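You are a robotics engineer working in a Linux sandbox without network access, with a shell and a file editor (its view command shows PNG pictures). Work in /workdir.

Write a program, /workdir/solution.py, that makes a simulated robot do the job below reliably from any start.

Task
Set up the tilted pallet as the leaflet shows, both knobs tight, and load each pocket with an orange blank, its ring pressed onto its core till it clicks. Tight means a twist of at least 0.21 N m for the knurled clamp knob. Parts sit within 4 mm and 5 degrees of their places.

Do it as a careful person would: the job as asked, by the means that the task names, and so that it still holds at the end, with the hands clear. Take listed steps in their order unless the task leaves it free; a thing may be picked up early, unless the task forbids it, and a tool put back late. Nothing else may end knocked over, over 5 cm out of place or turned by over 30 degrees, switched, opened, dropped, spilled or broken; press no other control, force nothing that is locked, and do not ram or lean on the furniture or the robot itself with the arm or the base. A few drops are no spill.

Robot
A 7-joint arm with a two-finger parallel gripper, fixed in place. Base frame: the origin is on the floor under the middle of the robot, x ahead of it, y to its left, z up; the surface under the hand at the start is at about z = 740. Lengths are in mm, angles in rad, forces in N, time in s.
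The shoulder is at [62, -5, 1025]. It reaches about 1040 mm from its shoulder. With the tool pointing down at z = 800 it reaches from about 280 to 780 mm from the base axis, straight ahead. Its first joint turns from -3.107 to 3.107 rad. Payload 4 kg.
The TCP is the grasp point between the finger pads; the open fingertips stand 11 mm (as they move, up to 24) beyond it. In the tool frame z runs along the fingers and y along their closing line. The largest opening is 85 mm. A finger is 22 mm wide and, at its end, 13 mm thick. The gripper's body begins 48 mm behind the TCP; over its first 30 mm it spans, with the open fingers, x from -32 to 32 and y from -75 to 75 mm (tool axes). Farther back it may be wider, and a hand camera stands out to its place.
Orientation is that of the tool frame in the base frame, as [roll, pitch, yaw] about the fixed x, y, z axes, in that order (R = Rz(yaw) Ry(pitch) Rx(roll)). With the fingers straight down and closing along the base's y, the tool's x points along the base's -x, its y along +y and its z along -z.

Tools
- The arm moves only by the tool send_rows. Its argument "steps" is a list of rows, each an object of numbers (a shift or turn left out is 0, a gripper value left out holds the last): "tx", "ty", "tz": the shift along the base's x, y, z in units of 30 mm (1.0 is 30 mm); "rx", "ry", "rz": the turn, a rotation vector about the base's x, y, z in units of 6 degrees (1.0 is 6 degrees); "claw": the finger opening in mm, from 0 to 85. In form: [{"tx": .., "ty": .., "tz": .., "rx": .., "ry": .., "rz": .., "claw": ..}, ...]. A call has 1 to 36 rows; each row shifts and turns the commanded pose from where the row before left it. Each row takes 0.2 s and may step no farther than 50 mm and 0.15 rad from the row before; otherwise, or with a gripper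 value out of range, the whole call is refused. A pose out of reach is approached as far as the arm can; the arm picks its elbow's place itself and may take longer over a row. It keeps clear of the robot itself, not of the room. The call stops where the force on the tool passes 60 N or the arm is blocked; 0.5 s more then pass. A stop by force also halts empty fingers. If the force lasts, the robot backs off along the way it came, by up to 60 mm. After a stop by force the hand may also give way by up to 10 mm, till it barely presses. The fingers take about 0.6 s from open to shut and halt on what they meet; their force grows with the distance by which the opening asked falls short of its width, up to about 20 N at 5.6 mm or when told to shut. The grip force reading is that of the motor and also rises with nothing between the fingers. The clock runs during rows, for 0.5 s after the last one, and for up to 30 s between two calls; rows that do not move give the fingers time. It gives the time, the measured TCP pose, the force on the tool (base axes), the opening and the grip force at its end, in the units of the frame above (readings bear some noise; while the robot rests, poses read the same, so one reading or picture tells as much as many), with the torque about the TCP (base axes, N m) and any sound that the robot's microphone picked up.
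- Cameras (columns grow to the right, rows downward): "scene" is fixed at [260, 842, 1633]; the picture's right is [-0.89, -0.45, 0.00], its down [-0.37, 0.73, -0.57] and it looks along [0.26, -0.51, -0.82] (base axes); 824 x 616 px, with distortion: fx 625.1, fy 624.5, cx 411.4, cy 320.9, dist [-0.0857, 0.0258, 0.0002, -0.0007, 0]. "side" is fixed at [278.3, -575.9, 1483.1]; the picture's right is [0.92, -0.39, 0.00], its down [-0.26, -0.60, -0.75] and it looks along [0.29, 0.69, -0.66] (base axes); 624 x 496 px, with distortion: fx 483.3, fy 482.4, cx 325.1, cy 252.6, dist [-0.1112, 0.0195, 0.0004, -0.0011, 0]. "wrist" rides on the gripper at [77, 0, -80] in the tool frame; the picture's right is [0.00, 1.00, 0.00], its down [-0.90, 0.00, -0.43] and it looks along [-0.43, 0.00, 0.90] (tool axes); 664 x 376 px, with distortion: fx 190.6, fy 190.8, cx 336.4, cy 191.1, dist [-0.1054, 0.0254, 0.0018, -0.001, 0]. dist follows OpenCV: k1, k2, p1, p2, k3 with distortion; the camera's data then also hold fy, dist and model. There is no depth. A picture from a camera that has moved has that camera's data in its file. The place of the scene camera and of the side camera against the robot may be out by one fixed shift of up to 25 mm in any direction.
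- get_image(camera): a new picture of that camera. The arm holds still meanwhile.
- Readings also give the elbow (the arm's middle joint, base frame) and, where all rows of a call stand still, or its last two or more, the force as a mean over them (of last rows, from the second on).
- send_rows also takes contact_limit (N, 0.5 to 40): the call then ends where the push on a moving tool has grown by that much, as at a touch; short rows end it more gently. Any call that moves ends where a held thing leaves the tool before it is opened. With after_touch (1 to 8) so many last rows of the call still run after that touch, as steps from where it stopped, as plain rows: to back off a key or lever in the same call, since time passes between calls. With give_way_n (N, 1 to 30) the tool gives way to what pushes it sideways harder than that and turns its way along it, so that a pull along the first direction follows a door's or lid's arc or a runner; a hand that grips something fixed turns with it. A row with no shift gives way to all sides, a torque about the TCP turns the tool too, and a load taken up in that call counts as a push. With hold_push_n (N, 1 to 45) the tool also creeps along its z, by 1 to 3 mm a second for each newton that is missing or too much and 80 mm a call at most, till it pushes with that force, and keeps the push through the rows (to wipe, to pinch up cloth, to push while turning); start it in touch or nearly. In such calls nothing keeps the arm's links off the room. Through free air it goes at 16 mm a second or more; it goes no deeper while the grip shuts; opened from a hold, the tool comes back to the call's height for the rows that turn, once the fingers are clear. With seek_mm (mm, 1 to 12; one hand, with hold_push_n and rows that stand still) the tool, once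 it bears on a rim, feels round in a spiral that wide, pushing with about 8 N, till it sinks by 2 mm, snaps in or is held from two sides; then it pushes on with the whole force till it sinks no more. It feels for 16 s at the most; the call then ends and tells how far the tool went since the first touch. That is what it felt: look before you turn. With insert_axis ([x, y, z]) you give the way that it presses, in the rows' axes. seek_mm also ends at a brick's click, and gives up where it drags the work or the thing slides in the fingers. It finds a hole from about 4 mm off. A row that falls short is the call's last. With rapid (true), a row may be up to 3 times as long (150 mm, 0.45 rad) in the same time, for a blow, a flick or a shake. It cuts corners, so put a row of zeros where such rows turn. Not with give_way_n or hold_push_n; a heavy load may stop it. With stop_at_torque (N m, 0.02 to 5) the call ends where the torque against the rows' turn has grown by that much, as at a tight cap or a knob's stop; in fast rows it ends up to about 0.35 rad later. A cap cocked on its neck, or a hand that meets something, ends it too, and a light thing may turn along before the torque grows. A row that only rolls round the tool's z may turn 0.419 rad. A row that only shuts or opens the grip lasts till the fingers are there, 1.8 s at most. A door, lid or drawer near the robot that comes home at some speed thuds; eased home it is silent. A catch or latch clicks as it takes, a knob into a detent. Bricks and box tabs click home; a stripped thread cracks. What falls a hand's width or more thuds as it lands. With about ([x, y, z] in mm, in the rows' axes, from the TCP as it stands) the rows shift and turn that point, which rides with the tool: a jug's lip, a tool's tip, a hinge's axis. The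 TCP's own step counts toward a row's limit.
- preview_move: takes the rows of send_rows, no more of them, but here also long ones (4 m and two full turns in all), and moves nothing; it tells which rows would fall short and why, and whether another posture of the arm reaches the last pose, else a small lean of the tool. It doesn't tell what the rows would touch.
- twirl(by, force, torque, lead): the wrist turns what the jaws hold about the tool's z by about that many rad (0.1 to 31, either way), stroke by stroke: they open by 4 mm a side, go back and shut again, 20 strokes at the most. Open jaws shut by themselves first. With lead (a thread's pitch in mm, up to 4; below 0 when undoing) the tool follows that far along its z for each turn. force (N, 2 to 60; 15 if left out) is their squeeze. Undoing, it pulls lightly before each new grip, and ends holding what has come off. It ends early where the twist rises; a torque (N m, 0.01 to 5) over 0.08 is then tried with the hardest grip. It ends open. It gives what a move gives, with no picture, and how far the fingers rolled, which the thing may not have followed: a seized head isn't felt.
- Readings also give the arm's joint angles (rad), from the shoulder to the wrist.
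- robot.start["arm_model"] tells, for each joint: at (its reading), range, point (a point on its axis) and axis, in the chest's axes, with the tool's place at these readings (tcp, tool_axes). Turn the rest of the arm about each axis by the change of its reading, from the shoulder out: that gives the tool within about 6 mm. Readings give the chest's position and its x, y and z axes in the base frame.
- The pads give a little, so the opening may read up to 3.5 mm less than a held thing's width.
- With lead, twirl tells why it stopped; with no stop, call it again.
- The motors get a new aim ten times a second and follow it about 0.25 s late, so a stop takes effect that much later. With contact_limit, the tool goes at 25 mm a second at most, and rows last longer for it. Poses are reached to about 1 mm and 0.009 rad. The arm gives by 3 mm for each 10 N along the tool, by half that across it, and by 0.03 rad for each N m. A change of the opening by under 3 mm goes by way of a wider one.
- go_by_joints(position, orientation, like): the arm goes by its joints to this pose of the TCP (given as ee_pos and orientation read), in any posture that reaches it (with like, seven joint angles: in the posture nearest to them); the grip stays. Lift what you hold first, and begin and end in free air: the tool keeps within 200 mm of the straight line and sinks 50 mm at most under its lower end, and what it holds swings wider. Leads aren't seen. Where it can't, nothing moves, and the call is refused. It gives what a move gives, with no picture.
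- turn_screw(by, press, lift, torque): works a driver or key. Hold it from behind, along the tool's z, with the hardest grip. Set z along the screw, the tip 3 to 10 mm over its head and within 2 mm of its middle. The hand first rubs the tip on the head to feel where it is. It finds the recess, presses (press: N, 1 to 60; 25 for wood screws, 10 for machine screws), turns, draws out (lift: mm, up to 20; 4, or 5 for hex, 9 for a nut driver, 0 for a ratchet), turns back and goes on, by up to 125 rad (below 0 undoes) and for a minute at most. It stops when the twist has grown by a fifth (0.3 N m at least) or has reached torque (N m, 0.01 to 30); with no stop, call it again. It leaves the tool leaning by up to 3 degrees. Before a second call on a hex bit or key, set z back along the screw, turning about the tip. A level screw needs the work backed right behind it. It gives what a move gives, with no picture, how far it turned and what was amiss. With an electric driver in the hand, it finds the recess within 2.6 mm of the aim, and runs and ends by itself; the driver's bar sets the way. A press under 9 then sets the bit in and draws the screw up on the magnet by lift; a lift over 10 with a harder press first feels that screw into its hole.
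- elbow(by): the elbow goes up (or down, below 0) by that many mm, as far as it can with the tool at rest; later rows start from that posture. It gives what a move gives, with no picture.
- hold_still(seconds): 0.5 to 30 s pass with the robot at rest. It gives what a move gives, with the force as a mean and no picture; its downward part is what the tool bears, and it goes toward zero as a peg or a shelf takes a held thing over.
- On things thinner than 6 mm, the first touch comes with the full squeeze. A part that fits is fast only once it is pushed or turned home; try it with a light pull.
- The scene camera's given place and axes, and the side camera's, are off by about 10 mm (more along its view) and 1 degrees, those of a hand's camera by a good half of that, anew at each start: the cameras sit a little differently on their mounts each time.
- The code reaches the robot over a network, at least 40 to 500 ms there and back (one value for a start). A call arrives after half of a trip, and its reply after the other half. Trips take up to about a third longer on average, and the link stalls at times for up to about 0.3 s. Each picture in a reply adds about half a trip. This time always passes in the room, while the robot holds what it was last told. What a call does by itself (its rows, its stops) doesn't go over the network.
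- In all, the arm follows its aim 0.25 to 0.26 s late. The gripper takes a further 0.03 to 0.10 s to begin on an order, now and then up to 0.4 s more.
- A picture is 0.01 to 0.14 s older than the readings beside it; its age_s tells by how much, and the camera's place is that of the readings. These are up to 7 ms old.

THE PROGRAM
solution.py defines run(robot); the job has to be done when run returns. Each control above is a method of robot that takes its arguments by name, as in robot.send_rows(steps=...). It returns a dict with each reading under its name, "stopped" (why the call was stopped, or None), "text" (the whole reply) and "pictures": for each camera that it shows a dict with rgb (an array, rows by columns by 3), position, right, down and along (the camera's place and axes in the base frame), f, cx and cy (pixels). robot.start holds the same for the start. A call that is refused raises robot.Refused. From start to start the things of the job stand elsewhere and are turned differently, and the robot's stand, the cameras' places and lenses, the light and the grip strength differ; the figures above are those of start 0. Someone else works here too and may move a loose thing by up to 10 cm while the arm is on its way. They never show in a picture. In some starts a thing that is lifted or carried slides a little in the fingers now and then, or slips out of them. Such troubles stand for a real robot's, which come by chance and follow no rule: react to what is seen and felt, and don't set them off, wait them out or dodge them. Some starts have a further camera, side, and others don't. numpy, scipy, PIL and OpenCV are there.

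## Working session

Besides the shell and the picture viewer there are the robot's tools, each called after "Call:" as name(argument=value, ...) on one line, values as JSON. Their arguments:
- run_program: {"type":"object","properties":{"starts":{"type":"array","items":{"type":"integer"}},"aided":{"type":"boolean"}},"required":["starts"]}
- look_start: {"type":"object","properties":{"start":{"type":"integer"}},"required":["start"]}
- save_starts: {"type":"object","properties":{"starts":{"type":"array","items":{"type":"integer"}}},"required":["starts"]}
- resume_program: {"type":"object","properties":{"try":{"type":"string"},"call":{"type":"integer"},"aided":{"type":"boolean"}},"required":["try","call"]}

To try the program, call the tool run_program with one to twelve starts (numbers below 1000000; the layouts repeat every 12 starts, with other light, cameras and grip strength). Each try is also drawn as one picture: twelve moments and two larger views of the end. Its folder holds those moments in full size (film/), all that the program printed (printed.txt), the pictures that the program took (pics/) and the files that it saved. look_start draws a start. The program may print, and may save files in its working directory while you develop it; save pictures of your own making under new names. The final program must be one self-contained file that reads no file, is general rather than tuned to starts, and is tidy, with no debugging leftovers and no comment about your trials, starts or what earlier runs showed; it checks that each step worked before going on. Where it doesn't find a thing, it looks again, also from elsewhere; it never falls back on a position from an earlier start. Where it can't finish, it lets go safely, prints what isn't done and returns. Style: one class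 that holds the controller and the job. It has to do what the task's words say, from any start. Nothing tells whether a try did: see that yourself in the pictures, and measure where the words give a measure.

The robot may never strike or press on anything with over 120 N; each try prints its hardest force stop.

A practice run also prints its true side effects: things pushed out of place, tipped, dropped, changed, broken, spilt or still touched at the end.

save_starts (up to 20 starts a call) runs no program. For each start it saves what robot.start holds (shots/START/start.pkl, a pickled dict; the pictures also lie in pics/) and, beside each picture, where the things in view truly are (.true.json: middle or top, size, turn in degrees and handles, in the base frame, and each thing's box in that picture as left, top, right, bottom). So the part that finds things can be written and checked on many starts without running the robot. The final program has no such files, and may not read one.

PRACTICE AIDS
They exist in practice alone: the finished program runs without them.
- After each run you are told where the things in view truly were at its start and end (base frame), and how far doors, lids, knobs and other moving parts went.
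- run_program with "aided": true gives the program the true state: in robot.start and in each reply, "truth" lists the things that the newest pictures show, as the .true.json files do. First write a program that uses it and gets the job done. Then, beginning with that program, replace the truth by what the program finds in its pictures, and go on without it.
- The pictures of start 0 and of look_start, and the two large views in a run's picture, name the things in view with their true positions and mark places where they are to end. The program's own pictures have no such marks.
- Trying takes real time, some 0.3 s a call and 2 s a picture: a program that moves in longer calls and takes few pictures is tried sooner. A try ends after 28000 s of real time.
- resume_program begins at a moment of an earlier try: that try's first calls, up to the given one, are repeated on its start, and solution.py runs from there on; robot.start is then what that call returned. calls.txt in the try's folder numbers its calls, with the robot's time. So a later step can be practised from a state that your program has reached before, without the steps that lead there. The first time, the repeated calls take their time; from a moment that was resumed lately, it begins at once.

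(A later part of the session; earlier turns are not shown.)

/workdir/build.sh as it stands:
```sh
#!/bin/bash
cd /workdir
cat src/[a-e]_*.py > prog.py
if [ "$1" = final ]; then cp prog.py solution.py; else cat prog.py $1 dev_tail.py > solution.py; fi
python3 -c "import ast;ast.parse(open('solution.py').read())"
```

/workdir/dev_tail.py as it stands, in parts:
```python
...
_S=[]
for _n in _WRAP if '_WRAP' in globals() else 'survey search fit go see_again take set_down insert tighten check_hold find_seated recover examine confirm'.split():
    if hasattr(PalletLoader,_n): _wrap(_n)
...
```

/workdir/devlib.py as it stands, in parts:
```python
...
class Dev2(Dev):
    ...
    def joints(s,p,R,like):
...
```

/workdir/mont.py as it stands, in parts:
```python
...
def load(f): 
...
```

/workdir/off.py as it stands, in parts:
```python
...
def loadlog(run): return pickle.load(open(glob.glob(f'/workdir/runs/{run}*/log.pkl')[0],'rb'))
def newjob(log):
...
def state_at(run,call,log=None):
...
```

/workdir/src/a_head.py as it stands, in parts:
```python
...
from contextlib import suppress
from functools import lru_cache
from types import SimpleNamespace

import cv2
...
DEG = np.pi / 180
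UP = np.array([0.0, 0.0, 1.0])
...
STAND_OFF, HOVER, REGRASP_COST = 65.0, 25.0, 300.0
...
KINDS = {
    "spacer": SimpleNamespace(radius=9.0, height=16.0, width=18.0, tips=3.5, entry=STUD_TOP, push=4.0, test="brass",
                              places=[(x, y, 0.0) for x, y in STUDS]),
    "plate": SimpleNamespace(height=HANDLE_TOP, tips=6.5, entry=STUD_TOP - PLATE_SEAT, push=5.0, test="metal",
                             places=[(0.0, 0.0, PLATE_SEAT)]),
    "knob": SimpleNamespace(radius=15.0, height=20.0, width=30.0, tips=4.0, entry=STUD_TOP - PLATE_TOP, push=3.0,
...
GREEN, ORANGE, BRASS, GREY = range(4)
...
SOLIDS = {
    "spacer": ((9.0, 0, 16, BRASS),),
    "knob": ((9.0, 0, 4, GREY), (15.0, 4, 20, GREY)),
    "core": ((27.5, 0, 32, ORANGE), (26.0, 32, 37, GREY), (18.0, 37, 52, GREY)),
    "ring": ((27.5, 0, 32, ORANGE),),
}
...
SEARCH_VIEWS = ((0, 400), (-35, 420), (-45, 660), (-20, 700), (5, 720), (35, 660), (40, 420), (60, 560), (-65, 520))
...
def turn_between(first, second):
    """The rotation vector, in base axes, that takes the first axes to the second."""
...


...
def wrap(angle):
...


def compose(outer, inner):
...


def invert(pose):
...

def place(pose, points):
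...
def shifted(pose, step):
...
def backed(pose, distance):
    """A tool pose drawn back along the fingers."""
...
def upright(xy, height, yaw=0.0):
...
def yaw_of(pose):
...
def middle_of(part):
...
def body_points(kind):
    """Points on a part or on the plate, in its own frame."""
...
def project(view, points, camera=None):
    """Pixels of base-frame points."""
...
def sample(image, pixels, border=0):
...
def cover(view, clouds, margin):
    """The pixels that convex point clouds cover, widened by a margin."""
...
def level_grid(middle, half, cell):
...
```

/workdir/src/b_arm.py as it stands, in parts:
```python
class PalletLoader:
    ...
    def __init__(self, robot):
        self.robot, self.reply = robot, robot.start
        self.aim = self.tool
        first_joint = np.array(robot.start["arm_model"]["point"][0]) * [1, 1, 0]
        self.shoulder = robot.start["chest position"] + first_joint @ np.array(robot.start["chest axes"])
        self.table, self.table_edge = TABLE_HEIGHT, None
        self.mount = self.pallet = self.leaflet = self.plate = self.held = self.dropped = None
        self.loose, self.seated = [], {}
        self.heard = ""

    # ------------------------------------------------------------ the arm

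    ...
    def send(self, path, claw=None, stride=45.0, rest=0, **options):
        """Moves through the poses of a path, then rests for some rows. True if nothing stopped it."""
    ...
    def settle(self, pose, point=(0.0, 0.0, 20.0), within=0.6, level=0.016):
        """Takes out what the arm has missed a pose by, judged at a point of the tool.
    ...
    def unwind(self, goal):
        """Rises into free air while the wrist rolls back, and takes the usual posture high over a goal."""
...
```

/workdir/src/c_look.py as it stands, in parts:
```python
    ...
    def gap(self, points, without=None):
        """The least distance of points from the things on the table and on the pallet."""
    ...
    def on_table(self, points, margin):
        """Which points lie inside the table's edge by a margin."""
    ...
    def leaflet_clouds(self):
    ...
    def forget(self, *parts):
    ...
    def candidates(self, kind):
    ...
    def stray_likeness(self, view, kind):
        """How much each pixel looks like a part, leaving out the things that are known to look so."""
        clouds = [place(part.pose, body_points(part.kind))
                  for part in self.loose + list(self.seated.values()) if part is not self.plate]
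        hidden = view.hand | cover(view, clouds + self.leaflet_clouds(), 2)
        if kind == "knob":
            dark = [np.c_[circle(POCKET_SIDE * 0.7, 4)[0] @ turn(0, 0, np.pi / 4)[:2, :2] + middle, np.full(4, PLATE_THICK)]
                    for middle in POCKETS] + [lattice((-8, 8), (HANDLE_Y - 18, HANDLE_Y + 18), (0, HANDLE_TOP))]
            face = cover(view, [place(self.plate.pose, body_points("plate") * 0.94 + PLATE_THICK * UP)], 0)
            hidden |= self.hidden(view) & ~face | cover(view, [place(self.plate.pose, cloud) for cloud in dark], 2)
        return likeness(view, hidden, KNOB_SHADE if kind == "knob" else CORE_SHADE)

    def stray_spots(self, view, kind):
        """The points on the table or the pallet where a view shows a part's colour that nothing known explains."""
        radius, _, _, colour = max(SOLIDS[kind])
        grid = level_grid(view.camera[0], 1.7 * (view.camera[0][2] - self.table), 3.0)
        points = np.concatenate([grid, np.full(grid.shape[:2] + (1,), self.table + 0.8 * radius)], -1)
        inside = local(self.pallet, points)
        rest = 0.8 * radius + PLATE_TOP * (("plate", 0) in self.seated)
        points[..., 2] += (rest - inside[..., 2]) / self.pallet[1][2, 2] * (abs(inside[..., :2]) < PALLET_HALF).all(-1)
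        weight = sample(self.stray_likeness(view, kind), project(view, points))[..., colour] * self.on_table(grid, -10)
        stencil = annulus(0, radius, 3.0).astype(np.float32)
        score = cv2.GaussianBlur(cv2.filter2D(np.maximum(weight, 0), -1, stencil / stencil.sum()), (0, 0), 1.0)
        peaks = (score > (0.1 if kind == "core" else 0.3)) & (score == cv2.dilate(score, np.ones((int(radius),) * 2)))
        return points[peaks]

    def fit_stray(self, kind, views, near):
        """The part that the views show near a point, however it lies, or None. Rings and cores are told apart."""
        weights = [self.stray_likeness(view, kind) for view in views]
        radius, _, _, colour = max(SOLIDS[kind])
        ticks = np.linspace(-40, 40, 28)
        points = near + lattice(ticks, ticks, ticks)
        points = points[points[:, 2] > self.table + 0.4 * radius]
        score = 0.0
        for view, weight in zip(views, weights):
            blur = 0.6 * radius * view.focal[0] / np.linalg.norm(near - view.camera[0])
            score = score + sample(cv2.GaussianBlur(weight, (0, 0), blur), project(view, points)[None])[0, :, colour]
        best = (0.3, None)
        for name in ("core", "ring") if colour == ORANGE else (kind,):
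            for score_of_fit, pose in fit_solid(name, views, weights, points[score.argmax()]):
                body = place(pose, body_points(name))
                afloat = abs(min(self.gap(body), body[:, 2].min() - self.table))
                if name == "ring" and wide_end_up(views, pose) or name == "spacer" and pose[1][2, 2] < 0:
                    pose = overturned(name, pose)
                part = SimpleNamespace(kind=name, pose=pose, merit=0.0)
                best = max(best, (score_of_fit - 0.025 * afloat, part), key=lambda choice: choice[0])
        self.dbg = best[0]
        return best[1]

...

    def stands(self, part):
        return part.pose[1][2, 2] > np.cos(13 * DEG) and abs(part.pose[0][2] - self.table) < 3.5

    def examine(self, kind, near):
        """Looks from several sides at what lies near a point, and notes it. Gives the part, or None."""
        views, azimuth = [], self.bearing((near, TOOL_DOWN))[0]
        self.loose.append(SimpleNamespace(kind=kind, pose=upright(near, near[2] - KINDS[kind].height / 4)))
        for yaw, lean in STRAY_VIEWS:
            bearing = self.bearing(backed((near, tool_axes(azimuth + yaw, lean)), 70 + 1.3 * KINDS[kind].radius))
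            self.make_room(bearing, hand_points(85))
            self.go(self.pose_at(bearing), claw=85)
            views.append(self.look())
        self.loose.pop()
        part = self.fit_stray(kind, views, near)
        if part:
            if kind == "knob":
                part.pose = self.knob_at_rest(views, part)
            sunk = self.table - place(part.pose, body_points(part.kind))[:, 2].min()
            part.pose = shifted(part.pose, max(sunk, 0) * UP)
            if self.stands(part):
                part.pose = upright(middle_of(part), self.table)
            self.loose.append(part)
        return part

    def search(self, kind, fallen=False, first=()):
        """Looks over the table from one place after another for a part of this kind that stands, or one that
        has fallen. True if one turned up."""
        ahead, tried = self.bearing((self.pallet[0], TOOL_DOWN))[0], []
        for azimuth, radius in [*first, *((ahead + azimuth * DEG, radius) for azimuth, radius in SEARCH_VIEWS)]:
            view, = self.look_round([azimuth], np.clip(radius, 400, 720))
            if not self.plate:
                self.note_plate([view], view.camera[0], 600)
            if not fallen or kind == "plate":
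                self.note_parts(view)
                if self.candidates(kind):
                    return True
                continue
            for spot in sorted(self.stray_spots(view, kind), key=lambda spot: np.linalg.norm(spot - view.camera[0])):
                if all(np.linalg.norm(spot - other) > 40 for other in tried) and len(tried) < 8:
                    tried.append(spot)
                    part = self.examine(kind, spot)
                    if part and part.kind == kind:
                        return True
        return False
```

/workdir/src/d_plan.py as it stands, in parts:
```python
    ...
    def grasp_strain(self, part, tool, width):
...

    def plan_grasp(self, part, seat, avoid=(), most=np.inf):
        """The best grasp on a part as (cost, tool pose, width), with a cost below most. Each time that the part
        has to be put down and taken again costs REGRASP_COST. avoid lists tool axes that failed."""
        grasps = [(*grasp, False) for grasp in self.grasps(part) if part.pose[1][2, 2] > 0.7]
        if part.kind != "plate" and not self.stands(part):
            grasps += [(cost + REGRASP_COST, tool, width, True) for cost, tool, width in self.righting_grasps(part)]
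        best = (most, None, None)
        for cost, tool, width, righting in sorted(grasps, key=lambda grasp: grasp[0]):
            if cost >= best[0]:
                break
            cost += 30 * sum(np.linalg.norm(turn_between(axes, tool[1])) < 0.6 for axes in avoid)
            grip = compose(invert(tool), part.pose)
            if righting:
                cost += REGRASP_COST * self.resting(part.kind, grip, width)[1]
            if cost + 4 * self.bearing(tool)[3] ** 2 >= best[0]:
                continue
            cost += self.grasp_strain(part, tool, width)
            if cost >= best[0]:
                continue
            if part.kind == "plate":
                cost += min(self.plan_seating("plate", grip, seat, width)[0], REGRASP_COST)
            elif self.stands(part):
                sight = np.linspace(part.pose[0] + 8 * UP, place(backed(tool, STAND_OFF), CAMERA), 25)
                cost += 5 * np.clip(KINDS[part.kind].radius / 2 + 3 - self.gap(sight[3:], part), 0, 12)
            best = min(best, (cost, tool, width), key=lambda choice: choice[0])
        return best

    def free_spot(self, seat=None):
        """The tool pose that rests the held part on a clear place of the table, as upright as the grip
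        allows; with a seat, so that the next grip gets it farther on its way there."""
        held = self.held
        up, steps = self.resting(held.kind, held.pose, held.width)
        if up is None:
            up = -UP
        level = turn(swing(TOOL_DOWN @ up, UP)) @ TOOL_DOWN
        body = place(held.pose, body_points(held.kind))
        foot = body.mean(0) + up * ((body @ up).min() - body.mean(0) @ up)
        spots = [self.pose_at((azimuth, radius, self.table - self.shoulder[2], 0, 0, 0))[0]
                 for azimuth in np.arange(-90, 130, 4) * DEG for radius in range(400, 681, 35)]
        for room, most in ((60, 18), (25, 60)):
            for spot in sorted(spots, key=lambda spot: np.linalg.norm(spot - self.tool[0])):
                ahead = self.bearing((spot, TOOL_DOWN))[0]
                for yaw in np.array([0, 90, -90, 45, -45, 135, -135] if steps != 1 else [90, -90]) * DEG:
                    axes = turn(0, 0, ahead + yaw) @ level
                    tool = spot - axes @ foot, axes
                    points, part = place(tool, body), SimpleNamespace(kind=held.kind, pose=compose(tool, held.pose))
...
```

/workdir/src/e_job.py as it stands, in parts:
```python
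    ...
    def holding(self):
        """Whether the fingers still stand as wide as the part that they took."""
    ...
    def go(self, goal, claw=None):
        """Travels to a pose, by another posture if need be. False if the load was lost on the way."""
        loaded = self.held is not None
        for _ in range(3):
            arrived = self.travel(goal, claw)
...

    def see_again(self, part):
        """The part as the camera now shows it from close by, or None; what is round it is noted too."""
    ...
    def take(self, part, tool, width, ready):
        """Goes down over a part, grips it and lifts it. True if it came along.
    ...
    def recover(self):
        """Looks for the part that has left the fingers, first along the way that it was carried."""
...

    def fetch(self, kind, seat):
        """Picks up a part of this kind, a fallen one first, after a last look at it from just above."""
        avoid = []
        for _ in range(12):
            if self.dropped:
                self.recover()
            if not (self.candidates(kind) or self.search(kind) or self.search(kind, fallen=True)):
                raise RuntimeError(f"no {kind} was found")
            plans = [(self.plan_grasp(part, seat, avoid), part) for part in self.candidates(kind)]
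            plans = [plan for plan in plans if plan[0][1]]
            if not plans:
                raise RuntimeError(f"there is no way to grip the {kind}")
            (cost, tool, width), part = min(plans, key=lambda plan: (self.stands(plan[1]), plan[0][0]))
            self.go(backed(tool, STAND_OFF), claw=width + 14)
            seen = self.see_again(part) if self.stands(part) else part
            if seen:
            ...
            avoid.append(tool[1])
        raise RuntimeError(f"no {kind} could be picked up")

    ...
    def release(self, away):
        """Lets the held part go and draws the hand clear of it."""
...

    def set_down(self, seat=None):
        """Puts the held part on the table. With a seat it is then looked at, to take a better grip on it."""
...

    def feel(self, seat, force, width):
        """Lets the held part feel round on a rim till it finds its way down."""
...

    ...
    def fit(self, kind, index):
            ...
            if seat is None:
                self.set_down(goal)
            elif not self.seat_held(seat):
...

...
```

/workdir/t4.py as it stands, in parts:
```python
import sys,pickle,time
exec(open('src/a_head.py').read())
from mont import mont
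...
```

View /workdir/v/m.png

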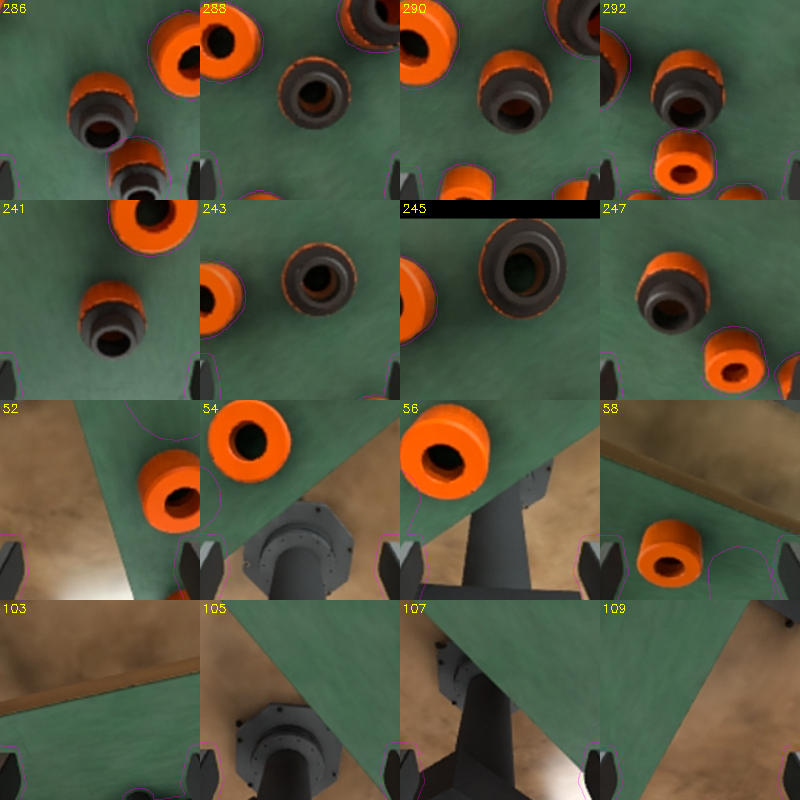

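```bash
cd /workdir && cat > rep.py <<'E'
def rep(p,a,b):
    s=open(p).read(); assert s.count(a)==1,(p,a,s.count(a)); open(p,'w').write(s.replace(a,b))
A,B,C,D,E_=['/workdir/src/'+n for n in('a_head.py','b_arm.py','c_look.py','d_plan.py','e_job.py')]
E
python3 - <<'E'
from rep import *
rep(C,'''        hidden = view.hand | cover(view, clouds + self.leaflet_clouds(), 2)
''','''        table = level_grid(view.camera[0], 600, 12.0)
        table = table[self.on_table(table, 6)]
        hidden = view.hand | cover(view, clouds + self.leaflet_clouds(), 2)
        hidden |= ~cover(view, [np.c_[table, np.full(len(table), self.table)]], 0)
''')
rep(C,"[..., colour] * self.on_table(grid, -10)","[..., colour]")
rep(C,'''        radius, _, _, colour = max(SOLIDS[kind])
        ticks = np.linspace(-40, 40, 28)''','''        radius, colours = KINDS[kind].radius, [colour for *_, colour in SOLIDS[kind]]
        ticks = np.linspace(-40, 40, 28)''')
rep(C,"score = score + sample(cv2.GaussianBlur(weight, (0, 0), blur), project(view, points)[None])[0, :, colour]",
"score = score + sample(cv2.GaussianBlur(weight[..., colours].max(-1), (0, 0), blur), project(view, points)[None])[0]")
rep(C,'''("core", "ring") if colour == ORANGE else''','''("core", "ring") if ORANGE in colours else''')
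rep(C,'''    def stands(self, part):
        return part.pose[1][2, 2] > np.cos(13 * DEG) and abs(part.pose[0][2] - self.table) < 3.5
''','''    def stands(self, part, within=2.0):
        return part.pose[1][2, 2] > np.cos(13 * DEG) and abs(part.pose[0][2] - self.table) < within
''')
rep(C,'''            sunk = self.table - place(part.pose, body_points(part.kind))[:, 2].min()
            part.pose = shifted(part.pose, max(sunk, 0) * UP)
            if self.stands(part):
                part.pose = upright(middle_of(part), self.table)
''','''            standing, body = upright(middle_of(part), self.table), body_points(part.kind)
            if self.stands(part, within=4.0) and self.gap(place(standing, body)) > -2:
                part.pose = standing
            part.pose = shifted(part.pose, max(self.table - place(part.pose, body)[:, 2].min(), 0) * UP)
''')
rep(C,'''        for azimuth, radius in [*first, *((ahead + azimuth * DEG, radius) for azimuth, radius in SEARCH_VIEWS)]:
''','''        usual = ((ahead + azimuth * DEG, radius) for azimuth, radius in islice(self.search_views, len(SEARCH_VIEWS)))
        for azimuth, radius in chain(first, usual):
''')
rep(A,"from functools import lru_cache\n","from functools import lru_cache\nfrom itertools import chain, cycle, islice\n")
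rep(B,'''        self.heard = ""

''','''        self.search_views, self.heard = cycle(SEARCH_VIEWS), ""

''')
rep(D,"((60, 18), (25, 60))","((40, 30), (20, 70))")
rep(E_,'''        loaded = self.held is not None
''','''        loaded, joints = self.held is not None, self.reply["joint angles"]
        if not loaded and max(abs(joints[2]), abs(joints[4])) > 1.5:
            self.unwind(goal)
''')
rep(E_,'''    def fetch(self, kind, seat):
        """Picks up a part of this kind, a fallen one first, after a last look at it from just above."""
''','''    def pick(self, part, cost, tool, width):
        """Takes a part by a planned grasp, after a last look at it from just above. True if it is held."""
        self.go(backed(tool, STAND_OFF), claw=width + 14)
        seen = self.see_again(part) if self.stands(part) else part
        if not seen:
            return False
        moved = np.linalg.norm(seen.pose[0] - part.pose[0]) + 60 * abs(wrap(yaw_of(seen.pose) - yaw_of(part.pose)))
        tool = compose(seen.pose, compose(invert(part.pose), tool))
        if moved > 8 or self.grasp_strain(seen, tool, width) == np.inf:
            return False
        if self.take(seen, tool, width, ready=cost < REGRASP_COST):
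            return True
        self.failed_grips.append(tool)
        if not self.dropped and not self.stands(seen):
            self.forget(seen)
            self.dropped = SimpleNamespace(kind=seen.kind, taken_at=tool[0])
        return False

    def make_way(self, part):
        """Moves the nearest loose thing away from a part that can't be gripped."""
        distance = lambda other: np.linalg.norm(middle_of(other) - middle_of(part))
        for other in sorted(self.loose, key=distance):
            plan = self.plan_grasp(other) if other is not part and distance(other) < 110 else (None, None)
            if plan[1]:
                if self.pick(other, *plan):
                    self.look_after(self.set_down(away_from=middle_of(part)))
                return
        raise RuntimeError(f"there is no way to grip the {part.kind}")

    def fetch(self, kind, seat):
        """Picks up a part of this kind, a fallen one first."""
''')
s=open(E_).read(); a=s.index('        avoid = []\n'); b=s.index('        raise RuntimeError(f"no {kind} could be picked up")')
s=s[:a]+'''        for _ in range(12):
            if self.dropped:
                self.recover()
            if not (self.candidates(kind) or self.search(kind) or self.search(kind, fallen=True)):
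                raise RuntimeError(f"no {kind} was found")
            plans = [(self.plan_grasp(part, seat), part) for part in self.candidates(kind)]
            plan, part = min(plans, key=lambda pair: (pair[0][1] is None, self.stands(pair[1]), pair[0][0]))
            if plan[1] is None:
                self.make_way(part)
            elif self.pick(part, *plan):
                return
'''+s[b:]
a=s.index('    def set_down('); b=s.index('    def feel(')
s=s[:a]+'''    def set_down(self, seat=None, away_from=None):
        """Puts the held part on the table. Gives it as it should lie there, or None if it was lost on the way."""
        held, tool = self.held, self.free_spot(seat, away_from)
        if self.go(shifted(tool, 25 * UP)):
            self.settle(shifted(tool, 25 * UP))
            self.send([shifted(tool, -8 * UP)], stride=2, contact_limit=3)
        if not self.holding():
            return None
        self.release(UP)
        return SimpleNamespace(kind=held.kind, pose=compose(tool, held.pose))

    def look_after(self, part):
        """Notes how a part that was put down has come to rest."""
        if part and part.kind == "plate":
            self.plate = part
        elif part and not self.examine(part.kind, middle_of(part)):
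            self.dropped = SimpleNamespace(kind=part.kind, taken_at=part.pose[0])

'''+s[b:]
s=s.replace("self.set_down(goal)","self.look_after(self.set_down(goal))")
open(E_,'w').write(s)
rep(B,"self.loose, self.seated = [], {}","self.loose, self.seated, self.failed_grips = [], {}, []")
rep(D,"def plan_grasp(self, part, seat, avoid=(), most=np.inf):","def plan_grasp(self, part, seat=None, most=np.inf):")
rep(D,"costs REGRASP_COST. avoid lists tool axes that failed.\"\"\"","costs REGRASP_COST.\"\"\"")
rep(D,"            cost += 30 * sum(np.linalg.norm(turn_between(axes, tool[1])) < 0.6 for axes in avoid)\n",
"""            cost += 30 * sum(np.linalg.norm(at - tool[0]) < 25 and np.linalg.norm(turn_between(axes, tool[1])) < 0.6
                             for at, axes in self.failed_grips)
""")
rep(D,"def free_spot(self, seat=None):","def free_spot(self, seat=None, away_from=None):")
rep(D,'''        for room, most in''','''        spots = [spot for spot in spots if away_from is None or np.linalg.norm(spot - away_from) > 130]
        for room, most in''')
rep(E_,'''        if not seen:
            return False
''','''        if not seen:
            self.failed_grips.append(tool)
            return False
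''')
E
sed -i 's/recover examine confirm/recover examine confirm make_way unwind/' dev_tail.py
./build.sh; cat > t29.py <<'E'
from stray import *
for run,n in (('016_start25',285),('016_start33',240),('016_start25',51),('016_start30',102),('016_start32',31),('016_start26',31),('016_start31',230),('016_start31',287),('016_start29',165)):
    log=loadlog(run); calls=[i for i in range(n,n+14) if log[i][0]=='get_image'][:4]
    S=pickle.load(open(f'runs/{run}/states.pkl','rb')); s=[s for s in S if s[0]==n and s[1]=='examine'][0]; kind,near=s[2]
    j=newjob(log); j.__dict__.update(pickle.loads(s[3])); V=[state_at(run,c,log)[1] for c in calls]
    t=min(V[0].truth,key=lambda t:np.linalg.norm(t['centre']-near)); v0=state_at(run,n-1,log)[1]
    it=iter(V); j.go=lambda *a,**k:True; j.look=lambda:next(it); sp=j.stray_spots(v0,kind) if v0 else None
    p=j.examine(kind,near)
    print(run,n,kind,t['tilt'],p and (p.kind,round(np.arccos(p.pose[1][2,2])/DEG),middle_of(p)-t['centre']),'%.2f'%j.dbg,sp, p and j.plan_grasp(p)[0])
E
python3 t29.py
```

```text
016_start25 285 core 0 ('core', 0, array([-0.56, -0.22, -0.14])) 0.81 [[693.64  57.69 761.86]] 0.18401229556523746
016_start33 240 core 0 ('core', 0, array([ 0.01,  0.65, -0.32])) 0.78 [[761.84 153.57 761.68]] 9.790950906787998
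016_start25 51 spacer 0 None 0.30 [[679.62 -22.02 747.06]] None
016_start30 102 knob 0 None 0.30 [] None
016_start32 31 spacer 180 ('spacer', 3, array([ 0.29,  0.26, -1.03])) 1.17 [[600.27 119.52 747.29]] 27.924993509303953
016_start26 31 spacer 90 ('spacer', 88, array([-0.54, -0.63,  0.14])) 0.94 [[580.51 -41.9  747.  ]] inf
016_start31 230 core 90 ('core', 92, array([-0.37,  1.22, -0.98])) 1.07 [[706.61 152.8  761.83]] 351.4716257765037
016_start31 287 core 180 ('core', 179, array([-0.89,  0.5 ,  0.11])) 0.81 [[459.14 648.06 761.83]] 906.2423377935831
016_start29 165 core 90 ('core', 93, array([-0.32,  0.02,  0.53])) 1.04 [[586.27 379.73 762.18]] 609.1731062177915
```

```bash
cd /workdir && ./build.sh
```

```text
(no output)
```

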